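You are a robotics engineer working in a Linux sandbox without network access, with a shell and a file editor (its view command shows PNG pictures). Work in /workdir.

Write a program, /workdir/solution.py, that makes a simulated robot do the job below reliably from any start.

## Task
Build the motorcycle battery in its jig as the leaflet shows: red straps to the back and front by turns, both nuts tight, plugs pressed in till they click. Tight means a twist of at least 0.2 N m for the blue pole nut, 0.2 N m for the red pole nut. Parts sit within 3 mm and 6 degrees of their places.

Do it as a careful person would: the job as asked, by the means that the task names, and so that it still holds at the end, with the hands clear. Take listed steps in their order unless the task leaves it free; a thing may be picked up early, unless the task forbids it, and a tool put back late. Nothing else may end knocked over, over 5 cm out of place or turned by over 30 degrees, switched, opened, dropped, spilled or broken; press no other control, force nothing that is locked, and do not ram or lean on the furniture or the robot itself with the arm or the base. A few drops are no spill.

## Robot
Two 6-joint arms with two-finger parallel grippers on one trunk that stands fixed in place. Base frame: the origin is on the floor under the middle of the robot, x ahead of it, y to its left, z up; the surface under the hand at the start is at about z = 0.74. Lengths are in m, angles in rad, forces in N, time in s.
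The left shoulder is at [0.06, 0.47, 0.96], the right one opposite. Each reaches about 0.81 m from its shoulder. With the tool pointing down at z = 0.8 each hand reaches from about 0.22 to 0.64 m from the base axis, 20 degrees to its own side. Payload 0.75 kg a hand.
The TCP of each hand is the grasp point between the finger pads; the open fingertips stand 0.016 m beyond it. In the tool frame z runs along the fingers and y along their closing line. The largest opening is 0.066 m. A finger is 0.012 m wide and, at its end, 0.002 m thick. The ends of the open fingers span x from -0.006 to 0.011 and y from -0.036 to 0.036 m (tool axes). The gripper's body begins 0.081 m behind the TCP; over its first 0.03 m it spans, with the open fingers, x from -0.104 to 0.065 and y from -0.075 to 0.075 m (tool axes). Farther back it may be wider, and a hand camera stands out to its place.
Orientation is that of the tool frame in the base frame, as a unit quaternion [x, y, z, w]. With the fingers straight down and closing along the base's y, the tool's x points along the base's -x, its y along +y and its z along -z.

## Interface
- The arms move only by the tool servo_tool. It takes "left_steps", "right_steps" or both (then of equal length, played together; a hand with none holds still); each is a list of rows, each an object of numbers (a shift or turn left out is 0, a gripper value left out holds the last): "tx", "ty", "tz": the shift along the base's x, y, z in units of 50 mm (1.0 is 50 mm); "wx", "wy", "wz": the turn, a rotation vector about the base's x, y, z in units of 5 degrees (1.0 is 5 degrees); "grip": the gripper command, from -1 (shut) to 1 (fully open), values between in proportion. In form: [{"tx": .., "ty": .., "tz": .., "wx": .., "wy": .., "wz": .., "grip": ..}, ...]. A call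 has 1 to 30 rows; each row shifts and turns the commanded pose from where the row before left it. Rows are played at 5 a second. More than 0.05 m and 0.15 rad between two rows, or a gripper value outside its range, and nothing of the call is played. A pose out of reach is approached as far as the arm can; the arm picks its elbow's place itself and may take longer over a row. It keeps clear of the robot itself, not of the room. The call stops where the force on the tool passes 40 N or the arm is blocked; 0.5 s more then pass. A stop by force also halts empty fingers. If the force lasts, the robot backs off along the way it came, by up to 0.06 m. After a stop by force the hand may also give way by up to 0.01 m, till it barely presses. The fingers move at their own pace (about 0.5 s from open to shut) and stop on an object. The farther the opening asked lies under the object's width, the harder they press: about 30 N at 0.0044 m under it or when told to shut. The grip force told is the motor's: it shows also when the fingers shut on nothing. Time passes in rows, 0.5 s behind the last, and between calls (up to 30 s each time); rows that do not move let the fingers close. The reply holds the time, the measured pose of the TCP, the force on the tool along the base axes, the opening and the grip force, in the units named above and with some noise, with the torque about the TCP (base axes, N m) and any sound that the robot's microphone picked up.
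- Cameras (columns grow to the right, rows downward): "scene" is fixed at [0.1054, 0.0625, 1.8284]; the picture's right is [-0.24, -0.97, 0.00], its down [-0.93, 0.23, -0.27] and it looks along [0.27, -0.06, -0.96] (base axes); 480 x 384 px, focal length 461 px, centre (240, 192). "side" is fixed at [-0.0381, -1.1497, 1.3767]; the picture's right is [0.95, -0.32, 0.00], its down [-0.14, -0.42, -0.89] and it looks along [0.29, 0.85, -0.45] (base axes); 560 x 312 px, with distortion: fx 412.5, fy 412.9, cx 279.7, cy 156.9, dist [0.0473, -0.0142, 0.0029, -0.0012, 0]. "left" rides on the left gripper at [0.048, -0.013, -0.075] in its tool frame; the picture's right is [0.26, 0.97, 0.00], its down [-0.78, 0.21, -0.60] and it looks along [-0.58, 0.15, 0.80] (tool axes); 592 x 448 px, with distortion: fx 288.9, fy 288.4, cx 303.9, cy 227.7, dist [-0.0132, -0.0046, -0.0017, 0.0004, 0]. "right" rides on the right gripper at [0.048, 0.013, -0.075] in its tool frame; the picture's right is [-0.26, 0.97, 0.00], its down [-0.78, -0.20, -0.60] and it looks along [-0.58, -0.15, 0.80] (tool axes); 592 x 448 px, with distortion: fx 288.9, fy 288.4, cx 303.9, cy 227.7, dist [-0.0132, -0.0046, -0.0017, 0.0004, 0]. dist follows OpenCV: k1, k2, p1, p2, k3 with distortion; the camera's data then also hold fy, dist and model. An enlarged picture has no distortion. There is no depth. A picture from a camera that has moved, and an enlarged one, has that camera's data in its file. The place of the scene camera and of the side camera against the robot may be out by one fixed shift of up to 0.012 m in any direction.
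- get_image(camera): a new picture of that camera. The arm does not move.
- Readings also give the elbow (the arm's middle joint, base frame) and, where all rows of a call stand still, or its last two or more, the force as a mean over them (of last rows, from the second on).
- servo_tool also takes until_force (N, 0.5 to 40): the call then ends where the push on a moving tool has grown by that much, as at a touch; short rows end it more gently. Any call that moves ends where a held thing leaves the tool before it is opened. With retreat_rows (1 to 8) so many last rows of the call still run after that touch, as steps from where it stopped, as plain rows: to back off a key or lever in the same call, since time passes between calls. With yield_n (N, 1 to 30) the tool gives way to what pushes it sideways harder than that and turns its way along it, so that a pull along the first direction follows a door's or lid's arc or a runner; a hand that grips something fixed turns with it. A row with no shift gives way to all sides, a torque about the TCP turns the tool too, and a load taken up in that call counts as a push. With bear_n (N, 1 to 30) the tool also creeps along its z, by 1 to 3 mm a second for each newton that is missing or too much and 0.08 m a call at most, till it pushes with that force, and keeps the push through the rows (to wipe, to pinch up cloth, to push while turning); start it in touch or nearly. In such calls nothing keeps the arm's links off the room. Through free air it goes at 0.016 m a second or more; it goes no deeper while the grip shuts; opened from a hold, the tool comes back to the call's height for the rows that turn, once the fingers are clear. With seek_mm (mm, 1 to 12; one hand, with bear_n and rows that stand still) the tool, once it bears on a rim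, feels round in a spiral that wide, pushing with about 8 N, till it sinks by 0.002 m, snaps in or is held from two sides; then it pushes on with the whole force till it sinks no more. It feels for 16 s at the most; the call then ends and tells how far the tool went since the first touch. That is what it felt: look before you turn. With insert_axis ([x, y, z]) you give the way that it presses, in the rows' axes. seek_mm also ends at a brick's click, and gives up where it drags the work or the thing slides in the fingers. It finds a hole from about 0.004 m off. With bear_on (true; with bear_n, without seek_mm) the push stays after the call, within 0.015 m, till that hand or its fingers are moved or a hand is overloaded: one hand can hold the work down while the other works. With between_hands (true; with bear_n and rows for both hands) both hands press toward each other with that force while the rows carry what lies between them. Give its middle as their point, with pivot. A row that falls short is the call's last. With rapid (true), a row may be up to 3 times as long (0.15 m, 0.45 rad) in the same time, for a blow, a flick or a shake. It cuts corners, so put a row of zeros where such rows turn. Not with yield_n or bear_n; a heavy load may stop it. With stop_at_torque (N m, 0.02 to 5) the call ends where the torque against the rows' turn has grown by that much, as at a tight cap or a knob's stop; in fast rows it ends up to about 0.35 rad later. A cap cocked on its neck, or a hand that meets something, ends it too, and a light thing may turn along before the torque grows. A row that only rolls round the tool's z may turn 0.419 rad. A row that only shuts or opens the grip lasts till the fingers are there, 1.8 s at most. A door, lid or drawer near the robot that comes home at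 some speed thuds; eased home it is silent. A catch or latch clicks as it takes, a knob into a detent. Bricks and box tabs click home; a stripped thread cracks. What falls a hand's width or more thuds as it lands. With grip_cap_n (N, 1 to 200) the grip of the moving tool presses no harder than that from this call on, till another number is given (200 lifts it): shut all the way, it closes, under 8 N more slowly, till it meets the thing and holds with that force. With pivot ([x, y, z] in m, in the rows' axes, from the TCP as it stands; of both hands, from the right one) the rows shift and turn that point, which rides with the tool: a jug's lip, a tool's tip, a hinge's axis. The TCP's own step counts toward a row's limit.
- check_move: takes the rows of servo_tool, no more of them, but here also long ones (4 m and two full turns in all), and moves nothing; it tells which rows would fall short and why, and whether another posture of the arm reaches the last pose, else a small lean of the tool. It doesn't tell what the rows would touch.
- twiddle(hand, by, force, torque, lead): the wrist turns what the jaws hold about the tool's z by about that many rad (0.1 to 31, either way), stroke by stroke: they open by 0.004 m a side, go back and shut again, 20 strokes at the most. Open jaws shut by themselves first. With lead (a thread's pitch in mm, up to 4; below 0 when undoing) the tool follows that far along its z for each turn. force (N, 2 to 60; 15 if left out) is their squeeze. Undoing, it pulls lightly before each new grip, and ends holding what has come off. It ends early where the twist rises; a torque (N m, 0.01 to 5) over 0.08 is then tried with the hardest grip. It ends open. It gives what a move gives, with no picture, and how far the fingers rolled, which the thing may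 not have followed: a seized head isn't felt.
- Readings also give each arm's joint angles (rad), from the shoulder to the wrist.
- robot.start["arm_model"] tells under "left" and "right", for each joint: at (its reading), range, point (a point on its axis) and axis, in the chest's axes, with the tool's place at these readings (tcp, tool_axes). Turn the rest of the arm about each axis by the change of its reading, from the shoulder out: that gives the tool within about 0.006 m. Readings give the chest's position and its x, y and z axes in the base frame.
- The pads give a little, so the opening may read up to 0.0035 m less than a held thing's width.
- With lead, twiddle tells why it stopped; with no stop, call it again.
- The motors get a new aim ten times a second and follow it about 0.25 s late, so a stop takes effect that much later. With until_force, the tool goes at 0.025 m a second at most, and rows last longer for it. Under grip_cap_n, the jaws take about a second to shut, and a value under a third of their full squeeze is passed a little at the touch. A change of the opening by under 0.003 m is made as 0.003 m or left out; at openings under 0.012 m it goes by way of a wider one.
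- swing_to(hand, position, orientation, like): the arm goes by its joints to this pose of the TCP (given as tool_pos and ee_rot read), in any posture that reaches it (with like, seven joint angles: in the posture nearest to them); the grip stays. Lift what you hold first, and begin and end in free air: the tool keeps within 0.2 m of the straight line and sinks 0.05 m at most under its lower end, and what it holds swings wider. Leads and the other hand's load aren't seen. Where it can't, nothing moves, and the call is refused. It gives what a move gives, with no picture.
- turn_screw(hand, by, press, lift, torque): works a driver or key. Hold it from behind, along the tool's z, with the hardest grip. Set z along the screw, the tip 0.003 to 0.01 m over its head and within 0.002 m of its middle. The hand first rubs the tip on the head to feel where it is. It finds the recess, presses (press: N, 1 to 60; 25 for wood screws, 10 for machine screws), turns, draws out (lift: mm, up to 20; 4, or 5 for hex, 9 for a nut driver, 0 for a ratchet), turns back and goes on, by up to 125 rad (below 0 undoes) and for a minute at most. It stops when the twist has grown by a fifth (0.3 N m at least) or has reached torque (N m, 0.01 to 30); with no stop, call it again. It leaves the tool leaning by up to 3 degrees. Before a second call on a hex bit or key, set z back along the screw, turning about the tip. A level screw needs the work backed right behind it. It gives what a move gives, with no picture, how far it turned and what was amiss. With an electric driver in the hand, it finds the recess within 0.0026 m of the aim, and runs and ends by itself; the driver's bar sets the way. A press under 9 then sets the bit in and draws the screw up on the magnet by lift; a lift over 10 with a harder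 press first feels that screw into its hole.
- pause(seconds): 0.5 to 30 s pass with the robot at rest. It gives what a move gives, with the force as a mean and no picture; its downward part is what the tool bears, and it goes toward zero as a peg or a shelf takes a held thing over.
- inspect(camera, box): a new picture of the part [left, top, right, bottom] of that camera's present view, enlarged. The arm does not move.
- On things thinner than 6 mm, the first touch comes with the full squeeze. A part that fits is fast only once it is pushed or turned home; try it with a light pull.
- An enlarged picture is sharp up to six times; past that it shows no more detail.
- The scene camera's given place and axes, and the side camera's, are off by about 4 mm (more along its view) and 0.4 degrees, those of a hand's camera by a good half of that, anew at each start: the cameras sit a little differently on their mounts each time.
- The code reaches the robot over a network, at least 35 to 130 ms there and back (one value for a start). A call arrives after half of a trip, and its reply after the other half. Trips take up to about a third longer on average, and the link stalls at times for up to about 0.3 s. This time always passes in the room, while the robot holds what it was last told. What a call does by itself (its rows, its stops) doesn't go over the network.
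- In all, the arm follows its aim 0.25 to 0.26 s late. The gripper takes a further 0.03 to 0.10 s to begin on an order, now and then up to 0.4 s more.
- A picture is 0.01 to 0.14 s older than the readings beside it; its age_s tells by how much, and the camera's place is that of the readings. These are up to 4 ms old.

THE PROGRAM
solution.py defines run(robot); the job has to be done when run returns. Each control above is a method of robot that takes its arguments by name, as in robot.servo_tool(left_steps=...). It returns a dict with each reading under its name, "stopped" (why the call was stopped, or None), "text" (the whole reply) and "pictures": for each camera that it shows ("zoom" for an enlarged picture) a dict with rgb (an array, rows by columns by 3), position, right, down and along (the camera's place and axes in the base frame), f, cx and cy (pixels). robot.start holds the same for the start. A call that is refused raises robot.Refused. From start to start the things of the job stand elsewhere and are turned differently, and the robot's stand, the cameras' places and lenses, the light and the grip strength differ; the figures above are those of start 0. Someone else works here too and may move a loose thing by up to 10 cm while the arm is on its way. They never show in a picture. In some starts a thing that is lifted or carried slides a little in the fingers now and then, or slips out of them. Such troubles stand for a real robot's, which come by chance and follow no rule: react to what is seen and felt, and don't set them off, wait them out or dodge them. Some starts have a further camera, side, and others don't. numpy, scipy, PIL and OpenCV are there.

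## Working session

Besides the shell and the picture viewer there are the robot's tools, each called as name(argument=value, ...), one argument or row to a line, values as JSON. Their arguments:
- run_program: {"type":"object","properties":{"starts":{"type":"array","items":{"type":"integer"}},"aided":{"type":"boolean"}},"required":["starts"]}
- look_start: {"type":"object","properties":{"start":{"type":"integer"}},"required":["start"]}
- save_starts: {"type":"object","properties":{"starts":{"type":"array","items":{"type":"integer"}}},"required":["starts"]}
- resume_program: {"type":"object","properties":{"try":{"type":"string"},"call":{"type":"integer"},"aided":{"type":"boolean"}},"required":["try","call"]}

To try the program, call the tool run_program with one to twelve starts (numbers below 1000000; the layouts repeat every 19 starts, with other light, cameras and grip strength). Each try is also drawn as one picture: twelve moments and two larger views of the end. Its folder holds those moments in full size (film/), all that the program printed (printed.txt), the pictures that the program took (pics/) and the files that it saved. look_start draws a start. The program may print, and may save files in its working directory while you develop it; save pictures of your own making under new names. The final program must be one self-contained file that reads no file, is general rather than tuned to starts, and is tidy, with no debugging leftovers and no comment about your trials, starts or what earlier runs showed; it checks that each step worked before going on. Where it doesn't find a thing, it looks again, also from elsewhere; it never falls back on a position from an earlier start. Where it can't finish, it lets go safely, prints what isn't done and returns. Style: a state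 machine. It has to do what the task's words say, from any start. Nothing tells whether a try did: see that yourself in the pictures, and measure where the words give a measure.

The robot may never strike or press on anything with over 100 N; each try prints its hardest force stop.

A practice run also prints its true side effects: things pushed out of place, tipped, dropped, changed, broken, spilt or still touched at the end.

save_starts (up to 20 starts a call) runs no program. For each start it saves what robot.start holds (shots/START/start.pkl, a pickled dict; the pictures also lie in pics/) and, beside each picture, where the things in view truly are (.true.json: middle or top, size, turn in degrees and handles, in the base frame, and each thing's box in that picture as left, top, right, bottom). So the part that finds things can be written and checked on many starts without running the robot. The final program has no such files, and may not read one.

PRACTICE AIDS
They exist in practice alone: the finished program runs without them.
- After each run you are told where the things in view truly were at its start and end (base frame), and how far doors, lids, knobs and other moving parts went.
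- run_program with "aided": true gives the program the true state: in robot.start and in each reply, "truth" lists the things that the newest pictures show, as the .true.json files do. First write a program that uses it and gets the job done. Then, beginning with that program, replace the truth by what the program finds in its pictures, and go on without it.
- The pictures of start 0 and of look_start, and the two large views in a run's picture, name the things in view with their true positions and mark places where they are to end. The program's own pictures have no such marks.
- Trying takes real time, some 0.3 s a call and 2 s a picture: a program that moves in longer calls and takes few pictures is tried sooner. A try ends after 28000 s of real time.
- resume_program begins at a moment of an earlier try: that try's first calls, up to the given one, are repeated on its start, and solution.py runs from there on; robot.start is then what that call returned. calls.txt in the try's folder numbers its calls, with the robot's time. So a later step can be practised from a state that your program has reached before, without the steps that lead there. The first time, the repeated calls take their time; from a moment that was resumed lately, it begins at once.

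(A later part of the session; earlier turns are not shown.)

```bash
cd /workdir; cat src/s3_vision.py src/s4_models.py
```

```text
# ---------------------------------------------------------------- matching shapes to pictures

ANY, BRIGHT, DARK, RED, BLUE, YELLOW, GREEN, NOT_GREEN, NOT_BLUE = range(9)

PAD = 80
CLEAR = 0.05        # the merit of a patch of colour that the light alone does not make

# score: the share of a shape's edges that is found; evidence also grows with their number.
Fit = namedtuple('Fit', 'pose score evidence information')


def channels(rgb):
    """What is higher inside an edge of each kind than outside it."""
    r, g, b = rgb[..., 0], rgb[..., 1], rgb[..., 2]
    total = r + g + b + 0.2
    light = 0.35 * np.log(total)
    green = (2 * g - r - b) / total
    blue = (b - r) / total
    return np.stack([light, light, -light, (r - np.maximum(g, b)) / total, blue,
                     1.3 * (0.65 * r + 0.35 * g - b) / total, green, -green, -blue], -1)


class Shape:
    """Points on the edges of a thing, and the solids with which it hides them.

    A row holds a point, the edge's direction, the way into the thing, the kind of edge and
    two face normals: the edge shows where just one of those faces is turned to the eye.
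    A round thing has a spin: how far it may have to be turned about its axis to fit.
    """

    def __init__(self, *placed):
        self.rows = np.zeros((0, 16))
        self.solids = []
        self.spin = None
        for shape, pose in placed:
            rows = shape.rows.copy()
            rows[:, :3] = apply(pose, rows[:, :3])
            for k in (3, 6, 10, 13):
                rows[:, k:k + 3] = rows[:, k:k + 3] @ pose[:3, :3].T
            self.rows = np.r_[self.rows, rows]
            self.solids += [(solid, back @ inverse(pose)) for solid, back in shape.solids]

    def add(self, solid):
        self.solids.append((solid, np.eye(4)))

    def line(self, a, b, inward, kind, count, faces=(UP, -UP)):
        a, b = np.array(a, float), np.array(b, float)
        t = (np.arange(count)[:, None] + 1) / (count + 1)
        rest = np.r_[unit(b - a), inward, kind, faces[0], faces[1]]
        self.rows = np.r_[self.rows, np.c_[a + (b - a) * t, np.tile(rest, (count, 1))]]

    def rectangle(self, x, y, z, kind, counts):
        for k in (0, 1):
            self.line((x[0], y[k], z), (x[1], y[k], z), (0, 1 - 2 * k, 0), kind, counts[0])
            self.line((x[k], y[0], z), (x[k], y[1], z), (1 - 2 * k, 0, 0), kind, counts[1])

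    def circle(self, centre, radius, kind, count=20, axes=np.eye(3)):
        for d in polygon(0, 0, 0, 1, count) @ axes.T:
            along = np.cross(axes[:, 2], d) * MM
            self.line(centre + radius * d - along, centre + radius * d + along, -d, kind, 1)

    def outline(self, layers, kind, around=1, upward=3):
        """The silhouette of a convex body given as polygons, one above the other."""
        layers = np.array(layers)
        ahead = np.roll(layers, -1, 1)
        sides = unit(np.cross(ahead[:-1] - layers[:-1], layers[1:] - layers[:-1]))
        ends = np.broadcast_to(UP, sides[:1].shape)
        faces = np.r_[-ends, sides, ends]
        around = np.broadcast_to(around, layers.shape[1])
        upward = np.broadcast_to(upward, len(sides))
        for i, j in np.ndindex(layers.shape[:2]):
            pair = faces[i, j], faces[i + 1, j]
            self.line(layers[i, j], ahead[i, j], -pair[0] - pair[1], kind, around[j], pair)
            if i < len(sides):
                pair = sides[i, j - 1], sides[i, j]
                self.line(layers[i, j], layers[i + 1, j], -pair[0] - pair[1], kind, upward[i], pair)

    def body(self, layers, kind, around=1, upward=3):
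        self.outline(layers, kind, around, upward)
        self.add(Solid(layers))

    def cloud(self):
        return np.concatenate([apply(inverse(back), solid.cloud()) for solid, back in self.solids])

    def hides(self, points, eye, margin):
        hidden = np.zeros(len(points), bool)
        for solid, back in self.solids:
            hidden |= solid.hides(apply(back, points), apply(back, eye), margin)
        return hidden


class View:
    """One picture, freed of distortion, with its camera's pose in the world."""

    def __init__(self, picture, camera=None):
        self.focal = np.array([picture['f'], picture.get('fy', picture['f'])])
        self.centre = np.array([picture['cx'], picture['cy']]) - 0.5
        rgb = picture['rgb']
        if 'dist' in picture:
            matrix = np.r_[np.c_[np.diag(self.focal), self.centre], [[0, 0, 1]]]
            rgb = cv2.undistort(rgb, matrix, np.array(picture['dist'], float))
        self.image = rgb.astype(np.float32) / 255
        self.size = np.array(rgb.shape[1::-1])
        self.camera = told_pose(picture) if camera is None else camera
        self.blockers = []
        self.known_slopes = {}

    def pixels(self, points):
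        X = apply(inverse(self.camera), points)
        return X[..., :2] / np.maximum(X[..., 2:], 1e-4) * self.focal + self.centre

    def scale(self, point):
        """Pixels to the metre at a point."""
        return self.focal[0] / np.linalg.norm(point - self.camera[:3, 3])

    def on_level(self, pixels, z):
        """Where the rays through these pixels meet the level z."""
        flat = (np.asarray(pixels) - self.centre) / self.focal
        rays = np.concatenate([flat, np.ones_like(flat[..., :1])], -1) @ self.camera[:3, :3].T
        return self.camera[:3, 3] + rays * (z - self.camera[2, 3]) / rays[..., 2:]

    def sees(self, points, border=4):
        u = self.pixels(points)
        seen = ((u > border) & (u < self.size - 1 - border)).all(-1)
        for shape, pose, margin in self.blockers:
            back = inverse(pose)
            seen[seen] = ~shape.hides(apply(back, points[seen]), apply(back, self.camera[:3, 3]), margin)
        return seen

    def showing(self, shape, pose):
        """Which of the shape's edge points can be seen."""
        eye = apply(inverse(pose), self.camera[:3, 3])
        rows = shape.rows
        toward = unit(eye - rows[:, :3])
        shown = (toward * rows[:, 10:13]).sum(1) * (toward * rows[:, 13:16]).sum(1) < 0
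        shown[shown] = self.sees(apply(pose, rows[shown, :3]))
        shown[shown] = ~shape.hides((rows[:, :3] + 0.7 * MM * toward)[shown], eye, -0.2 * MM)
        return shown

    def normals(self, rows, pose):
        u, along, inside = (self.pixels(apply(pose, rows[:, :3] + 1e-4 * d))
                            for d in (0, rows[:, 3:6], rows[:, 6:9]))
        across = unit(along - u)[:, ::-1] * (-1, 1)
        return u, across * np.where((across * (inside - u)).sum(1) < 0, -1, 1)[:, None]

    def match(self, u, across, kinds, reach):
        """For each point the distance to the likeliest edge across it, and that edge's weight."""
        steps = np.arange(-np.ceil(reach) - 4, np.ceil(reach) + 5)
        profile = 0
        for aside in (-1.5, 0, 1.5):
            at = (u + aside * across[:, ::-1] * (-1, 1))[:, None] + across[:, None] * steps[:, None]
            profile += cv2.remap(self.image, np.float32(at), None, cv2.INTER_LINEAR,
                                 borderMode=cv2.BORDER_REPLICATE) / 3
        slopes = gaussian_filter1d(channels(profile), 0.9, axis=1, order=1, mode='nearest')
        slopes[..., ANY] = np.sqrt(slopes[..., ANY] ** 2 + 0.5 * (slopes[..., [RED, BLUE, GREEN]] ** 2).sum(-1))
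        each = np.arange(len(u))
        g = slopes[each, :, kinds]
        peaks = (g >= np.roll(g, 1, 1)) & (g > np.roll(g, -1, 1)) & (g > 0.004) & (np.abs(steps) <= reach + 1)
        merit = peaks * np.sqrt(np.clip(g, 0, 0.06)) * np.exp(-(steps / reach) ** 2)
        best = np.clip(merit.argmax(1), 1, len(steps) - 2)
        a, b, c = (g[each, best + k] for k in (-1, 0, 1))
        distance = steps[best] + np.clip(0.5 * (a - c) / np.minimum(a - 2 * b + c, -1e-9), -1, 1)
        return distance, peaks[each, best] * np.clip(b / 0.02, 0, 1)

    def washed_out(self, u, across):
        """Whether the picture is overexposed on both sides of each point, so that no edge can show there."""
        at = np.float32(u[:, None] + across[:, None] * np.array([[-1.5], [1.5]]))
        return (cv2.remap(self.image, at, None, cv2.INTER_LINEAR).mean(-1) > 0.95).all(1)

    def jacobian(self, rows, pose, across):
        """Pixels across each edge for a twist of the thing in its own axes."""
        T = inverse(self.camera) @ pose
        X = apply(T, rows[:, :3])
        scaled = across * self.focal / X[:, 2:]
        g = np.c_[scaled, -(scaled * X[:, :2]).sum(1) / X[:, 2]] @ T[:3, :3]
        return np.c_[g, np.cross(rows[:, :3], g)]

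    def fit(self, shape, expected, covariance, pose):
        """Pulls the shape onto the picture's edges, beginning at a pose."""
        blur = float(np.clip(self.scale(pose[:3, 3]) / 4000, 1, 2))
        prior = np.linalg.inv(covariance + 1e-12 * np.eye(6))
        if shape.spin is not None:
            prior = block_diag(np.linalg.inv(covariance[:5, :5]), (shape.spin + 1e-4) ** -2)
        for turn, reach in enumerate(blur * np.array([8, 6, 4, 3, 2, 2])):
            if turn in (0, 2):
                rows = shape.rows[self.showing(shape, pose)]
            if len(rows) < 10:
                return Fit(expected, 0.0, -np.inf, np.zeros((6, 6)))
            u, across = self.normals(rows, pose)
            distance, weight = self.match(u, across, rows[:, 9].astype(int), reach)
            J = self.jacobian(rows, pose, across)
            pull = prior @ untwist(inverse(expected) @ pose)
            step = np.zeros(6)
            for width in (reach, reach / 2, max(0.6 * blur, reach / 4)):
                w = 0.3 * weight / (1 + ((distance - J @ step) / width) ** 2) ** 2 / blur ** 2
                information = J.T @ (J * w[:, None])
                step = np.linalg.solve(information + prior, J.T @ (w * distance) - pull)
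            pose = pose @ twist(step)
        hits = (weight * np.exp(-((distance - J @ step) / blur) ** 2))[~self.washed_out(u, across)]
        if shape.spin is not None:
            pose = pose @ frame(R=rot_z(-untwist(inverse(expected) @ pose)[5]))
        return Fit(pose, hits.sum() / max(len(hits), len(rows) / 2), (hits - 0.3).sum(), information)

    def slopes(self, cell):
        """The slopes of each channel, down and to the right, in the picture made so many times smaller."""
        if cell not in self.known_slopes:
            small = channels(cv2.GaussianBlur(self.image, (0, 0), max(1.0, 0.7 * cell))[::cell, ::cell])
            self.known_slopes[cell] = [np.pad(g.transpose(2, 0, 1), ((0, 0), (PAD, PAD), (PAD, PAD)))
                                       for g in np.gradient(small, axis=(0, 1))]
        return self.known_slopes[cell]

    def guesses(self, shape, pose, reach, rolls, scales):
        """The merits and poses at which the shape, shifted in the picture by up to reach pixels, meets most edges."""
        rows = shape.rows[self.showing(shape, pose)]
        count = len(rows)
        if count < 10:
            return []
        rows = rows[::count // 300 + 1]
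        kinds = rows[:, 9].astype(int)
        u, across = self.normals(rows, pose)
        cell = max(1, round(reach / 16))
        m = int(reach / cell) + 1
        down, right = (sliding_window_view(g, (2 * m + 1,) * 2, (1, 2)) for g in self.slopes(cell))
        middle = u.mean(0)
        X = apply(inverse(self.camera) @ pose, rows[:, :3].mean(0))
        found = []
        for roll, scale in itertools.product(rolls, scales):
            R = rot_z(roll)[:2, :2]
            x, y = np.round(((u - middle) @ R.T * scale + middle) / cell).astype(int).T + PAD - m
            nx, ny = np.float32(R @ across.T)[..., None, None]
            slope = nx * right[kinds, y, x] + ny * down[kinds, y, x]
            slope[kinds == ANY] = np.abs(slope[kinds == ANY])
            merit = (np.clip(slope, -0.01, 0.03).mean(0) - 0.004) * np.sqrt(count)
            peaks = np.argwhere(merit == cv2.dilate(merit, np.ones((5, 5))))
            for y, x in sorted(peaks, key=lambda peak: -merit[tuple(peak)])[:3]:
                ray = unit(np.r_[X[:2] / X[2] + cell * np.array([x - m, y - m]) / self.focal, 1])
                change = frame(R=rot(np.cross(unit(X), ray))) @ frame(X * (1 / scale - 1), rot(unit(X) * roll))
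                found.append((merit[y, x], self.camera @ change @ inverse(self.camera) @ pose))
        return found

    def search(self, shape, poses, covariance, reach, rolls=(0,), scales=(1,), count=3):
        """The best fit within reach, in metres, of any of some poses."""
        guesses = [(merit, pose, start) for pose in poses for merit, start in
                   self.guesses(shape, pose, reach * self.scale(apply(pose, shape.rows[:, :3].mean(0))), rolls, scales)]
        starts = [guess[1:] for guess in sorted(guesses, key=lambda guess: -guess[0])[:count]]
        return max((self.fit(shape, pose, covariance, start @ frame(R=rot_z(spin)))
                    for pose, start in starts + [(poses[0], poses[0])] for spin in {0, shape.spin or 0}),
                   key=lambda fit: fit.evidence)

    def patches(self, colour, size, known):
        """The middles and merits of patches of a colour that are about so many pixels across, the best first.

        What some known clouds of points cover is left out.
        """
        r, g, b = np.moveaxis(self.image, -1, 0)
        tint = {RED: r - np.maximum(g, b) - np.maximum(g - b, 0), GREEN: g - np.maximum(r, b),
                BLUE: b - np.maximum(r, g), YELLOW: np.minimum(r, g) - b - np.abs(r - g) / 2}[colour] / (r + g + b + 0.2)
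        for cloud in known:
            cv2.fillConvexPoly(tint, cv2.convexHull(np.int32(np.clip(self.pixels(cloud), -1, self.size))), 0)
        near = cv2.GaussianBlur(tint, (0, 0), size / 4)
        merit = np.minimum(near, near - cv2.GaussianBlur(tint, (0, 0), size))
        peaks = np.argwhere((merit == cv2.dilate(merit, np.ones((int(size) | 1,) * 2))) & (merit > 0.02))
        return sorted(((peak[::-1], merit[tuple(peak)]) for peak in peaks), key=lambda patch: -patch[1])


def told_pose(picture):
    u, _, v = np.linalg.svd(np.c_[picture['right'], picture['down'], picture['along']])
    return frame(picture['position'], u @ v)


# ---------------------------------------------------------------- what things look like

FINGERTIP = np.array([3.3, 0, 15.6]) * MM       # middle of the fingers' ends, in the tool's axes

# The case stands on the table with its front toward -x and the minus end toward +y.
CASE_X, CASE_Y, RIM, CASE_FLOOR = 36.75 * MM, 70.25 * MM, 107.5 * MM, 10.5 * MM
JIG_X, JIG_Y, JIG_TOP = 59.5 * MM, 99.5 * MM, 6 * MM
CELL_Y = (2.5 - np.arange(6)) * 23 * MM
JIG_BLOCKS = [box((-0.024, end * CASE_Y, 0), (0.024, end * (CASE_Y + 0.013), 0.026)) for end in (-1, 1)] + [
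    box((side * CASE_X, y - 0.011, 0), (side * (CASE_X + 0.013), y + 0.011, 0.026))
    for side in (-1, 1) for y in (-0.043, 0.043)]


@functools.lru_cache(32)
def finger_solids(*openings):
    """The room that each finger takes up on its way between some openings."""
    sections = ((15.6, -1.6, 8.3, 0, 1.6), (-32, -19, 20, 4, 24), (-50, -27, 27, 5, 26), (-80, -18, 18, 8, 26))
    return [Solid([(x * MM, side * (opening / 2 + y * MM), z * MM) for opening in openings
                   for z, x0, x1, y0, y1 in sections for x in (x0, x1) for y in (y0, y1)])
            for side in (-1, 1)]


def hand_shape(opening):
    """The outline of the fingertips as the hand's own camera sees it."""
    shape = Shape()
    for side in (-1, 1):
        back, front, outer, back_up, outer_up = (
            (x * MM, side * (opening / 2 + y * MM), z * MM) for x, y, z in
            ((-1.6, 0, 15.6), (8.3, 0, 15.6), (8.3, 1.6, 15.6), (-11.6, 2.7, -13), (11.3, 9.9, -1.1)))
        shape.line(back, front, (0, side, -1), DARK, 10)
        shape.line(back, back_up, (0, side, 0), DARK, 16)
        shape.line(outer, outer_up, (-1, 0, 0), DARK, 12)
    return shape


def hand_shadow(opening):
    shape = Shape()
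    for solid in finger_solids(opening):
        shape.add(solid)
    return shape


def case_shape():
    shape = Shape()
    shape.rectangle((-CASE_X, CASE_X), (-CASE_Y, CASE_Y), RIM, BRIGHT, (24, 46))
    for y in CELL_Y:
        shape.rectangle((-34.25 * MM, 34.25 * MM), (y - 10.25 * MM, y + 10.25 * MM), RIM, DARK, (14, 4))
    for x, y in itertools.product((-CASE_X, CASE_X), (-CASE_Y, CASE_Y)):
        shape.line((x, y, 0.032), (x, y, RIM), (-x, -y, 0), ANY, 20)
    shape.rectangle((-JIG_X, JIG_X), (-JIG_Y, JIG_Y), JIG_TOP, BRIGHT, (30, 50))
    for y, kind in ((53.5 * MM, BLUE), (-53.5 * MM, RED)):
        shape.circle(np.array([-CASE_X, y, 80.3 * MM]), 9.5 * MM, kind, 16, rot_y(np.pi / 2))
    shape.add(box((-CASE_X, -CASE_Y, 0), (CASE_X, CASE_Y, RIM)))
    shape.add(box((-JIG_X, -JIG_Y, 0), (JIG_X, JIG_Y, JIG_TOP)))
    for block in JIG_BLOCKS:
        shape.add(block)
    return shape


# Every part has its origin in the middle of its foot. A group has its red strap toward +x.
STRAP_X, POST_TOP = 19 * MM, 141 * MM


def post_shape():
    """The brass end of a post, with the origin in its top."""
    shape = Shape()
    shape.body([polygon(0, 0, z * MM, r * MM, 20) for z, r in ((-13, 4), (-1.5, 4), (0, 3.1))], YELLOW, 1, (10, 1))
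    shape.circle(np.zeros(3), 3.1 * MM, ANY, 12)
    return shape


def group_shape(post):
    """Post is +1 for one on the red strap, -1 for one on the grey strap, 0 for none."""
    shape = Shape((post_shape(), frame((post * STRAP_X, 0, POST_TOP)))) if post else Shape()
    shape.body([oblong((-32.8, 32.8), (-6.7, 6.7), z) * MM for z in (0, 90)], BLUE, (14, 0, 14, 0), 18)
    for y in ((-9, -7.3), (7.3, 9)):
        shape.body([oblong((-31, 31), y, z) * MM for z in (0, 87)], NOT_BLUE, (16, 0, 16, 0), 18)
    for side, lug in ((1, 5), (-1, 9)):
        layers = [oblong((side * 19 - 5.7 + c, side * 19 + 5.7 - c), (c - 7.7, 7.7 - c), z) * MM
                  for z, c in ((96.6, 0), (107, 0), (108, 1))]
        shape.outline(layers, RED if side > 0 else ANY, 5, (4, 0))
        shape.add(Solid(layers))
        shape.add(box(np.array([side * 19 - 5, -lug, 86]) * MM, np.array([side * 19 + 5, lug, 97]) * MM))
    if post:
        shape.circle(np.array([post * STRAP_X, 0, 110 * MM]), 7.5 * MM, BRIGHT)
        shape.add(column(post * STRAP_X, 0, 7.5 * MM, 108 * MM, 110 * MM))
        shape.add(column(post * STRAP_X, 0, 4 * MM, 110 * MM, 128 * MM))
    return shape


COVER_TOP, RIDGE_TOP, RIDGE_X = 24 * MM, 36 * MM, 21 * MM
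UNDER_COVER = box((-40.5 * MM, -74 * MM, 0), (40.5 * MM, 74 * MM, RIM))


def cover_shape():
    """It lies as on the case: the ridge toward +x, the minus end toward +y."""
    shape = Shape()
    shape.body([oblong((-40.5, 40.5), (-74, 74), z) * MM for z in (0, 24)], DARK, (14, 24, 14, 24), 4)
    shape.rectangle((8 * MM, 34 * MM), (-74 * MM, 74 * MM), RIDGE_TOP, ANY, (4, 24))
    shape.add(box((8 * MM, -74 * MM, COVER_TOP), (34 * MM, 74 * MM, RIDGE_TOP)))
    for y in CELL_Y:
        shape.circle(np.array([RIDGE_X, y, RIDGE_TOP]), 5.2 * MM, DARK, 14)
    for end, kind in ((1, BLUE), (-1, RED)):
        shape.circle(np.array([-STRAP_X, end * CELL_Y[0], COVER_TOP]), 5.15 * MM, DARK, 14)
        shape.circle(np.array([-STRAP_X, end * 34.4 * MM, COVER_TOP]), 9 * MM, kind)
    return shape


def ring_shape(radius, bore, height, kind):
    shape = Shape()
    shape.body([polygon(0, 0, z * MM, radius * MM, 32) for z in (0, height)], kind, 1, 4)
    for z in (0, height):
        shape.circle(z * MM * UP, radius * MM, ANY, 24)
        shape.circle(z * MM * UP, bore * MM, DARK, 24)
    return shape


def nut_shape(kind):
    """A twelve-sided head on a round collar."""
    shape = Shape()
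    head = [polygon(0, 0, z * MM, 12.5 * MM, 12) @ rot_z(15 * DEG) for z in (4, 15)]
    shape.body(head, kind, 3, 4)
    shape.body([polygon(0, 0, z * MM, 8 * MM) for z in (0, 6)], ANY, 1, 3)
    for a, b in zip(head[1], np.roll(head[1], -1, 0)):
        shape.line(a, b, -(a + b) * (1, 1, 0), ANY, 3)
    shape.circle(np.zeros(3), 8 * MM, ANY, 24)
    for z in (0, 15):
        shape.circle(z * MM * UP, 4.2 * MM, DARK, 24)
    return shape


def plug_shape():
    shape = Shape()
    shape.body([polygon(0, 0, z * MM, r * MM, 32) for z, r in ((11, 8.8), (23.2, 8.8), (24, 8))], YELLOW, 1, (6, 0))
    shape.body([polygon(0, 0, z * MM, r * MM, 16) for z, r in ((0, 3.3), (3, 4.8), (14, 4.8))], ANY, 1, (2, 6))
    for z, radius, count in ((24, 8, 24), (11, 8.8, 24), (0, 3.3, 12)):
        shape.circle(z * MM * UP, radius * MM, ANY, count)
    return shape


def leaflet_shape():
    """The origin is in the middle of its lower edge."""
    corners = np.array([(0, -210, 2), (0, 210, 2), (156, 210, 270), (156, -210, 270)]) * MM
    face = unit(np.array([-270, 0, 156]))
    shape = Shape()
    for a, b in zip(corners, np.roll(corners, -1, 0)):
        shape.line(a, b, corners.mean(0) - (a + b) / 2, BRIGHT, 40, (face, -face))
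    shape.add(Solid([corners, corners * (1, 1, 0) + (0.002, 0, 0)]))
    return shape


CASE, LEAFLET, POST = case_shape(), leaflet_shape(), post_shape()

# What a part is supplied in: its foot's height there, and about that foot the holder and what hides the part.
Holder = namedtuple('Holder', 'height solid screen')
RACK = Holder(6 * MM, box((-0.04, -0.024, -0.006), (0.04, 0.024, 0.026)), box((-0.04, -0.011, -0.006), (0.04, 0.011, 0.07)))
TRAY = Holder(7 * MM, box((-0.02, -0.02, -0.007), (0.02, 0.02, 0.0105)), box((-0.02, -0.02, -0.007), (0.02, 0.02, 0.01)))


class Grip:
    """Where the fingertips take a part and how wide it is there; sizes are in mm and angles in degrees.

    turns and slides: the ways in which a hand may hold it; squeeze: the force in N; pad: where, across
    the fingertip, it is held; swings: whether the part swings upright when it is held lightly there;
    by_ends: whether the fingers close along the part's upright axis.
    """

    def __init__(self, point, width, turns=range(0, 360, 15), slides=(0,), squeeze=200, pad=3.3, swings=False,
                 by_ends=False):
        self.point, self.width, self.squeeze = np.array(point) * MM, width * MM, squeeze
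        self.holds = np.array(list(itertools.product(turns, slides))) * (DEG, MM)
        self.pad = np.r_[pad * MM, FINGERTIP[1:]]
        self.swings, self.by_ends = swings, by_ends

    def grasp(self, turn, slide, lean):
        """The tool's pose in the part's axes.

        A leaning finger puts its lower corner to the point, and one that comes from the foot reaches past it.
        """
        R = hand_axes(turn, lean) @ rot_z(self.by_ends * np.pi / 2)
        corner = (0 if self.by_ends else 7 if self.swings else 5) * MM * abs(np.sin(lean))
        past = 0 if self.swings else 7 * MM * max(0, abs(lean) / (45 * DEG) - 3)
        return frame(self.point + (0, slide, corner + past) + 4.5 * MM * R[:, 2] * (1, 1, 0) - R @ self.pad, R)


BY_STRAPS = Grip((0, 0, 94.5), 49.6, (90, -90), swings=True)
BY_PLATES = Grip((0, 0, 66), 18, (0, 180))
SHUT = Grip((0, 0, 0), 0)

# By how many degrees, and in how many directions, a part that is not round, and one that is, may be propped up.
LEANINGS = ((22, 4), (45, 8), (67, 12), (90, 12)), [(tilt, 1) for tilt in (22, 45, 67, 112, 135, 157)]


class Kind:
    """A sort of part; sizes are in mm and angles in degrees.

    mark: the colour and place of a patch by which it is first noticed; sides: how it may lie, as
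    turns from upright; spin: see Shape; repeats: shifts along its y after which it looks much the same.
    """

    def __init__(self, name, shape, grip, mark, sides=((0, 90, 0),), holder=None, spin=0, repeats=()):
        self.name, self.shape, self.grip, self.round = name, shape, grip, spin is not None
        self.colour, self.mark = mark[0], np.array(mark[1:]) * MM
        self.sure = 0.6 if self.round else 0.46        # the score from which a fit is trusted
        self.repeats = [frame((0, y * MM, 0)) for y in (0, *repeats)]
        self.cloud = shape.cloud()
        self.middle = (self.cloud.min(0) + self.cloud.max(0)) / 2
        self.rests = [np.eye(4)] + [self.laid(side) for side in sides]
        self.leanings = [self.laid(rot_z(a)[:, 1] * tilt) for tilt, count in LEANINGS[self.round]
                         for a in np.arange(count) * 2 * np.pi / count]
        self.end_grip = Grip(self.middle / MM, 2 * self.middle[2] / MM, squeeze=grip.squeeze, by_ends=True)
        self.holder, self.supplied = holder, Shape((shape, np.eye(4)))
        if holder:
            self.supplied.add(holder.screen)
        shape.spin = self.supplied.spin = spin * DEG if self.round else None

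    def laid(self, turn):
        """The pose in which it touches the ground when it is turned from upright."""
        pose = frame(R=rot(np.array(turn) * DEG)) @ frame(-self.middle)
        return raised(pose, -apply(pose, self.cloud)[:, 2].min())

    def grip_at(self, pose):
        """A group that lies on its narrow side cannot be taken by its straps."""
        return BY_PLATES if self.grip is BY_STRAPS and abs(pose[2, 0]) > 0.7 else self.grip


MINUS, PLAIN, PLUS = (
    Kind(name, group_shape(post), BY_STRAPS, (RED, 19, 0, 104), ((90, 0, 0), (-90, 0, 0), (0, 90, 0), (0, -90, 0)), RACK, None)
    for name, post in (('minus end group', -1), ('plate group', 0), ('plus end group', 1)))
COVER = Kind('cover', cover_shape(), Grip((21, 0, 26.5), 26, (90, -90), (0, 23, -23, 46, -46)),
             (RED, -19, -34.4, 24), (), spin=None, repeats=(23, -23, 46, -46, 69, -69, 92, -92))
SEAL = Kind('seal', ring_shape(10.5, 4.5, 8, GREEN), Grip((0, 0, 2), 21, squeeze=9), (GREEN, 0, 0, 4))
BUSH = Kind('bush', ring_shape(8.5, 4.4, 9, YELLOW), Grip((0, 0, 2.5), 17), (YELLOW, 0, 0, 4.5))
BLUE_NUT, RED_NUT = (
    Kind(name, nut_shape(colour), Grip((0, 0, 5), 24.2, pad=1), (colour, 0, 0, 10), ((0, 90, 0), (0, 180, 0)), spin=15)
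    for name, colour in (('blue nut', BLUE), ('red nut', RED)))
PLUG = Kind('plug', plug_shape(), Grip((0, 0, 14.5), 17.6), (YELLOW, 0, 0, 17), ((0, 90, 0), (0, 180, 0)), TRAY)
GROUPS, NUTS = (MINUS, PLAIN, PLUS), (BLUE_NUT, RED_NUT)
KINDS = GROUPS + NUTS + (COVER, SEAL, BUSH, PLUG)


# ---------------------------------------------------------------- the leaflet's steps

COVER_SEAT = frame((0, 0, 101 * MM))
POST_END = CASE_FLOOR + POST_TOP
PITCH = 1.25 * MM
TIGHT = 0.33            # N m at the wrist, with a margin over what the leaflet asks
FIRM = 0.28             # this does as well if it is read several times, as when the fingers begin to slip

# seat: the part's place in the case's axes; entry: its height over the seat when it first meets
# what guides it; depth: how far it must sink from there to be in; catch: how far off it still goes in.
Step = namedtuple('Step', 'name kind seat entry depth catch')


def leaflet_steps(far_end):
    """The plugs go in from the far end of their row on, so that the hand never passes over one."""
    steps = [Step(f'{kind.name} in cell {cell + 1}', kind, frame((0, CELL_Y[cell], CASE_FLOOR), rot_z(cell % 2 * np.pi)),
                  RIM - CASE_FLOOR, 6 * MM, 2 * MM)
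             for kind, cell in ((MINUS, 0), (PLAIN, 2), (PLAIN, 4), (PLAIN, 1), (PLAIN, 3), (PLUS, 5))]
    steps.append(Step('cover', COVER, COVER_SEAT, 29 * MM, 6 * MM, 2 * MM))
    for kinds, height, depth in (((SEAL, SEAL), 125, 3.5), ((BUSH, BUSH), 133, 3.5), (NUTS, 142, 4)):
        steps += [Step(f'{kind.name} on the {pole} post', kind, frame((-STRAP_X, y, height * MM)),
                       POST_END - height * MM, depth * MM, 1.5 * MM)
                  for kind, pole, y in zip(kinds, ('minus', 'plus'), CELL_Y[[0, 5]])]
    return steps + [Step(f'plug in cell {cell + 1}', PLUG, frame((RIDGE_X, CELL_Y[cell], 126 * MM)), 11 * MM, 5 * MM, 1.7 * MM)
                    for cell in np.argsort(-far_end * CELL_Y)]
```

```bash
cd /workdir; cat src/s5_look.py
```

```text
# ---------------------------------------------------------------- looking

# How odd a way of lying is: the evidence that it needs to outweigh the usual one.
AS_SUPPLIED, FALLEN, PROPPED = 0, 2, 5


class SceneCamera:
    def __init__(self, robot):
        self.robot, self.name = robot, 'scene'

    def camera(self):
        return told_pose(self.robot.start['pictures']['scene'])


def look(eye, points=None):
    """A picture from a hand or the scene camera, enlarged to these points if any are given."""
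    whole = View(eye.robot.start['pictures'][eye.name], eye.camera())
    if points is not None:
        u = np.clip(whole.pixels(np.reshape(points, (-1, 3))), 0, whole.size)
        half = whole.size / 2 * max(1 / 5, ((np.ptp(u, axis=0) + 24) / whole.size).max())
    if points is None or half[0] > 0.4 * whole.size[0]:
        picture = eye.robot.get_image(camera=eye.name)['pictures'][eye.name]
    else:
        middle = np.clip((u.min(0) + u.max(0)) / 2, half, whole.size - half)
        corners = [int(round(v)) for v in (*(middle - half), *(middle + half))]
        picture = eye.robot.inspect(camera=eye.name, box=corners)['pictures']['zoom']
    view = View(picture, eye.camera())
    if isinstance(eye, Arm):
        view.blockers.append((hand_shadow(eye.opening), eye.tool(), 1.2 * MM))
    return view


def around(shape, pose, spare):
    """Points that span a shape with some room to spare."""
    points = apply(pose, shape.rows[:, :3])
    return np.concatenate([points + spare * np.array(side) for side in itertools.product((-1, 1), repeat=3)])


def seen_from(arm, pose):
    """Covariance, in a thing's own axes, of where it shows given the doubt about the camera."""
    return carried(inverse(pose) @ frame(arm.camera()[:3, 3]), arm.camera_covariance())


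def resting(kind, pose, level, height, tilt, turn):
    """Covariance, in its own axes, of a part's pose from the doubts in mm and degrees along the world's."""
    return carried(frame(kind.middle, pose[:3, :3].T),
                   spread(np.array([level, level, height]) * MM, np.array([tilt, tilt, turn]) * DEG))


def refind(view, part, reach):
    """Fits a part near its pose. It is taken to lie as it did unless it clearly rests on something else."""
    poses = [part.pose @ shift for shift in part.kind.repeats]
    flat, propped = (view.search(part.shape, poses, resting(part.kind, part.pose, 6, height, tilt, 6), reach)
                     for height, tilt in ((1.2, 0.7), (6, 6)))
    ray = view.camera[:3, 3] - apply(propped.pose, part.kind.middle)
    sunk = max(TABLE - apply(propped.pose, part.kind.cloud)[:, 2].min(), 0)
    propped = propped._replace(pose=moved(propped.pose, ray / ray[2] * sunk))
    change = difference(propped.pose, flat.pose)
    if abs(change[2]) < 4 * MM and np.linalg.norm(change[3:5]) < 3 * DEG:
        return max(flat, propped, key=lambda fit: fit.evidence)._replace(pose=flat.pose)
    return propped._replace(evidence=propped.evidence - 3) if propped.score > flat.score + 0.1 else flat


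def sort_group(view, part, kinds=GROUPS):
    """Settles which of the groups a part is, by its post, and where its red strap is; tells whether it was right."""
    covariance = resting(part.kind, part.pose, 1, 1, 1, 1)

    def merit(kind, half_turns):
        pose = part.pose @ frame(R=rot_z(half_turns * np.pi))
        fit = view.fit(Part(kind, None, part.supplied).shape, pose, covariance, pose)
        return fit.evidence + 4 * (kind is part.kind and not half_turns)

    was = part.kind
    part.kind, half_turns = max(itertools.product(kinds, (0, 1)), key=lambda choice: merit(*choice))
    part.pose = part.pose @ frame(R=rot_z(half_turns * np.pi))
    return part.kind is was and not half_turns


def on_table(xs, ys, yaws):
    return [frame((x, y, TABLE), rot_z(yaw * DEG)) for x, y, yaw in itertools.product(xs, ys, yaws)]


def find_case(scene):
    level = spread((0.05, 0.05, 0.0005), (0.002, 0.002, 0.1))
    poses = on_table(np.arange(0.33, 0.7, 0.08), np.arange(-0.24, 0.33, 0.08), range(-24, 25, 8))
    rough = look(scene).search(CASE, poses, level, 0.05, count=8)
    return look(scene, around(CASE, rough.pose, 0.03)).search(CASE, [rough.pose], level, 0.03, count=6)


def find_leaflet(eye, case):
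    view = look(eye)
    view.blockers.append((CASE, case, 0))
    poses = on_table(case[0, 3] + np.arange(0.12, 0.35, 0.07), case[1, 3] + np.arange(-0.21, 0.22, 0.07), range(-27, 28, 3))
    return view.search(LEAFLET, poses, spread((0.05, 0.05, 0.002), (0.002, 0.01, 0.05)), 0.045, count=8)


def find_fingers(arm):
    """Measures how the camera sits on the hand from the fingertips in its picture; gives a score too."""
    shape, tool = hand_shape(arm.opening), arm.camera() @ inverse(arm.mount)
    view = look(arm, around(shape, tool, 2 * MM))
    view.blockers = []
    fit = view.search(shape, [tool], carried(frame(arm.mount[:3, 3]), spread(2.5 * MM, 0.25 * DEG)), 6 * MM)
    return fit.score, inverse(fit.pose) @ view.camera


def sight_case(arm, case, enough):
    """Looks at the case and, if it scores enough, adds what that tells about the arm to its calibration."""
    if len(arm.sightings) < 2:
        view = look(arm)
        fit = view.search(CASE, [case], seen_from(arm, case), 0.07, np.arange(-9, 10, 3) * DEG, (0.93, 1, 1.07), 6)
    else:
        view = look(arm, around(CASE, case, 0))
        fit = view.search(CASE, [case], seen_from(arm, case), 0.03 if len(arm.sightings) < 5 else 0.015, count=4)
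    if fit.score > enough:
        camera = case @ inverse(fit.pose) @ view.camera
        covariance = carried(moved(case, -camera[:3, 3]), np.linalg.inv(fit.information + np.eye(6)))
        arm.sightings.append((arm.q, camera, covariance))
        arm.calibrate()


def lookouts(arm, case, aims, random):
    """Safe and easy poses of the tool in which its camera has one of the aims clear of the fingers."""
    sight = unit(np.array([-0.27, -0.1 * arm.side, 1]))
    for aim in aims:
        eye = np.array([random.uniform(0.18, case[0, 3] + 0.08), -arm.side * random.uniform(-0.15, 0.5),
                        random.uniform(0.97, 1.12)])
        ray, level = unit(aim - eye), rot_z(random.uniform(-1.7, 1.7))[:, 1]
        if np.linalg.norm(aim - eye) < 0.48 and ray[2] < -0.5:
            R = Rotation.align_vectors([ray, level], [sight, (0, 1, 0)], weights=(1000, 1))[0].as_matrix()
            tool = frame(eye - R @ arm.lens[:3, 3], R)
            if tool[2, 3] > 0.965 and tool[0, 3] > 0.2 and tool[2, 1] ** 2 < 0.4 and arm.strain(tool) < 0.7:
                yield tool


def calibration_poses(arm, case, random):
    """Yields, one after the other, the views of the case that tell most about the arm."""
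    aim = case[:3, 3] + 0.07 * UP
    poses = list(lookouts(arm, case, [aim] * 1700, random))
    senses = np.array([arm.sensitivity(arm.joints_for(tool)) for tool in poses])
    distances = np.array([np.linalg.norm(tool[:3, 3] - aim) for tool in poses])
    while poses:
        gain = np.linalg.slogdet(senses @ arm.doubt @ senses.transpose(0, 2, 1) + spread(0.6 * MM, 0.15 * DEG))[1]
        effort = [np.abs(difference(tool, arm.tool())[3:]).max() for tool in poses]
        best = np.argmax(gain - 0.4 * np.array(effort) - distances * (20 if len(arm.sightings) < 2 else 3))
        senses, distances = np.delete(senses, best, 0), np.delete(distances, best)
        yield poses.pop(best)


def survey_poses(arms, table, near, random):
    """Yields the arm and pose that best show what has not been seen yet, most of all near a point."""
    spots = table.case[:3, 3] + list(itertools.product(np.arange(-0.22, 0.33, 0.025), np.arange(-0.6, 0.6, 0.025), [0.01]))
    wanted = np.exp(-(np.linalg.norm((spots - near)[:, :2] / (0.25, 0.5), axis=1)) ** 2)
    choices, qualities = [], []
    for arm in arms:
        view = View(arm.robot.start['pictures'][arm.name])
        for tool in lookouts(arm, table.case, random.choice(spots, 2000), random):
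            if tool[2, 2] < -0.75:
                view.camera = tool @ arm.lens
                view.blockers = [(hand_shadow(MAX_OPENING), tool, 2 * MM), (CASE, table.case, 0.01), (LEAFLET, table.leaflet, 0)]
                steep = unit(view.camera[:3, 3] - spots)[:, 2]
                choices.append((arm, tool))
                qualities.append(view.sees(spots, 25) * np.clip((steep - 0.6) / 0.25, 0, 1))
    while True:
        best = np.argmax(np.dot(qualities, wanted))
        wanted *= 1 - 0.85 * qualities.pop(best)
        yield choices.pop(best)


def ways_to_lie(kind, level, in_pocket):
    """Whether it is in its holder, its pose, how much that may be off in height and tilt, and how odd it is."""
    if in_pocket:
        yield True, frame((0, 0, TABLE + kind.holder.height)), 1, 0.5, AS_SUPPLIED
    for height in {TABLE, level}:
        for rest in kind.rests[in_pocket:]:
            fallen = tilt_of(rest) or kind.holder or height > TABLE
            yield False, raised(rest, height), 1, 0.5, FALLEN if fallen else AS_SUPPLIED
        for rest in kind.leanings:
            yield False, raised(rest, height), 4, 8, PROPPED


def explanations(view, table, pixel, colour, level, oddest):
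    """For each kind and each way of lying up to its oddest, the part that best explains a patch of colour.

    With it come its fit and how odd it is.
    """
    for kind in (kind for kind in KINDS if kind.colour == colour and kind not in (MINUS, PLUS)):
        in_pocket = bool(kind.holder) and table.has_pocket(
            kind.holder, view.on_level(pixel, TABLE + kind.holder.height + kind.mark[2]), kind.mark[0])
        for supplied, rest, height, tilt, oddness in ways_to_lie(kind, level, in_pocket):
            mark = view.on_level(pixel, apply(rest, kind.mark)[2])
            if oddness <= oddest(kind) and in_plain_view(view, mark):
                lever = np.linalg.norm((apply(rest, kind.cloud) - apply(rest, kind.mark))[:, :2], axis=1).max()
                count = 20 * np.sin(tilt_of(rest)) + 1 if kind.round else max(24, lever / MM)
                poses = [frame(mark, rot_z(yaw) @ rest[:3, :3]) @ frame(-kind.mark)
                         for yaw in np.linspace(0, 2 * np.pi, int(count), endpoint=False)]
                part = Part(kind, None, supplied)
                fit = view.search(part.shape, poses, resting(kind, rest, 6, height, tilt, 8), 7 * MM)
                part.pose = fit.pose
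                yield part, fit, oddness


def in_plain_view(view, point):
    return (0.15 < point[0] < 0.85 and abs(point[1]) < 0.7 and unit(view.camera[:3, 3] - point)[2] > 0.45
            and view.sees(point[None] + 3 * MM * np.r_[np.eye(3)[:2], -np.eye(3)[:2]], 8).all())


def scan(eye, table, missing, count):
    """Adds the missing parts that show from here to the table.

    The more views there have been before, the poorer the fits and the odder the poses that it admits.
    """
    def oddest(kind):
        if table.pockets is None and count < 7:
            return AS_SUPPLIED
        sought = any(other in missing() for other in (GROUPS if kind is PLAIN else [kind]))
        return PROPPED if kind.round or sought and count > 1 and merit > CLEAR else FALLEN

    view = look(eye)
    fingers, relief = view.blockers, table.ledges()
    size = 0.018 * view.focal[0] / (view.camera[2, 3] - TABLE)
    for colour in (RED, GREEN, BLUE, YELLOW):
        faint = 0
        for pixel, merit in view.patches(colour, size, table.coloured(colour)):
            if faint == 3 or not any(kind.colour == colour for kind in missing()):
                break
            level = relief.level(view, pixel)
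            if not table.explains(view, pixel, colour, level):
                view.blockers = fingers + table.blockers()
                rivals = list(explanations(view, table, pixel, colour, level, oddest))
                faint += bool(rivals) and merit < CLEAR
                if rivals := [rival for rival in rivals if rival[1].score > 0.3]:
                    examine(eye, table, rivals, missing(), 0.01 * count)


def examine(eye, table, rivals, missing, leniency):
    """Looks closely at what may be one of some rival parts, and adds the likeliest to the table if it fits well."""
    def doubt(rival):
        part, fit, oddness = rival
        return oddness + 6 * (part.kind.round and part.kind not in missing) - fit.evidence

    first = min(rivals, key=doubt)[0]
    view = look(eye, around(first.shape, first.pose, 0.04 if first.kind is PLAIN else 0.012))
    view.blockers += table.blockers()
    part, fit, oddness = min(((part, refind(view, part, 4 * MM), oddness)
                              for part, _, oddness in sorted(rivals, key=doubt)[:10]), key=doubt)
    part.pose = fit.pose
    if part.kind is PLAIN:
        kinds = [kind for kind in GROUPS if kind in missing]
        posts = apply(part.pose, [(x, 0, POST_TOP) for x in (-STRAP_X, STRAP_X)])
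        if not kinds or len(kinds) > 1 and not view.sees(posts).all():
            return
        sort_group(view, part, kinds)
    sure = part.kind.sure + 0.02 * oddness * part.kind.round - leniency
    if fit.score > sure and fit.evidence > 12 and part.kind in missing and table.has_room_for(part):
        table.parts.append(part)
```

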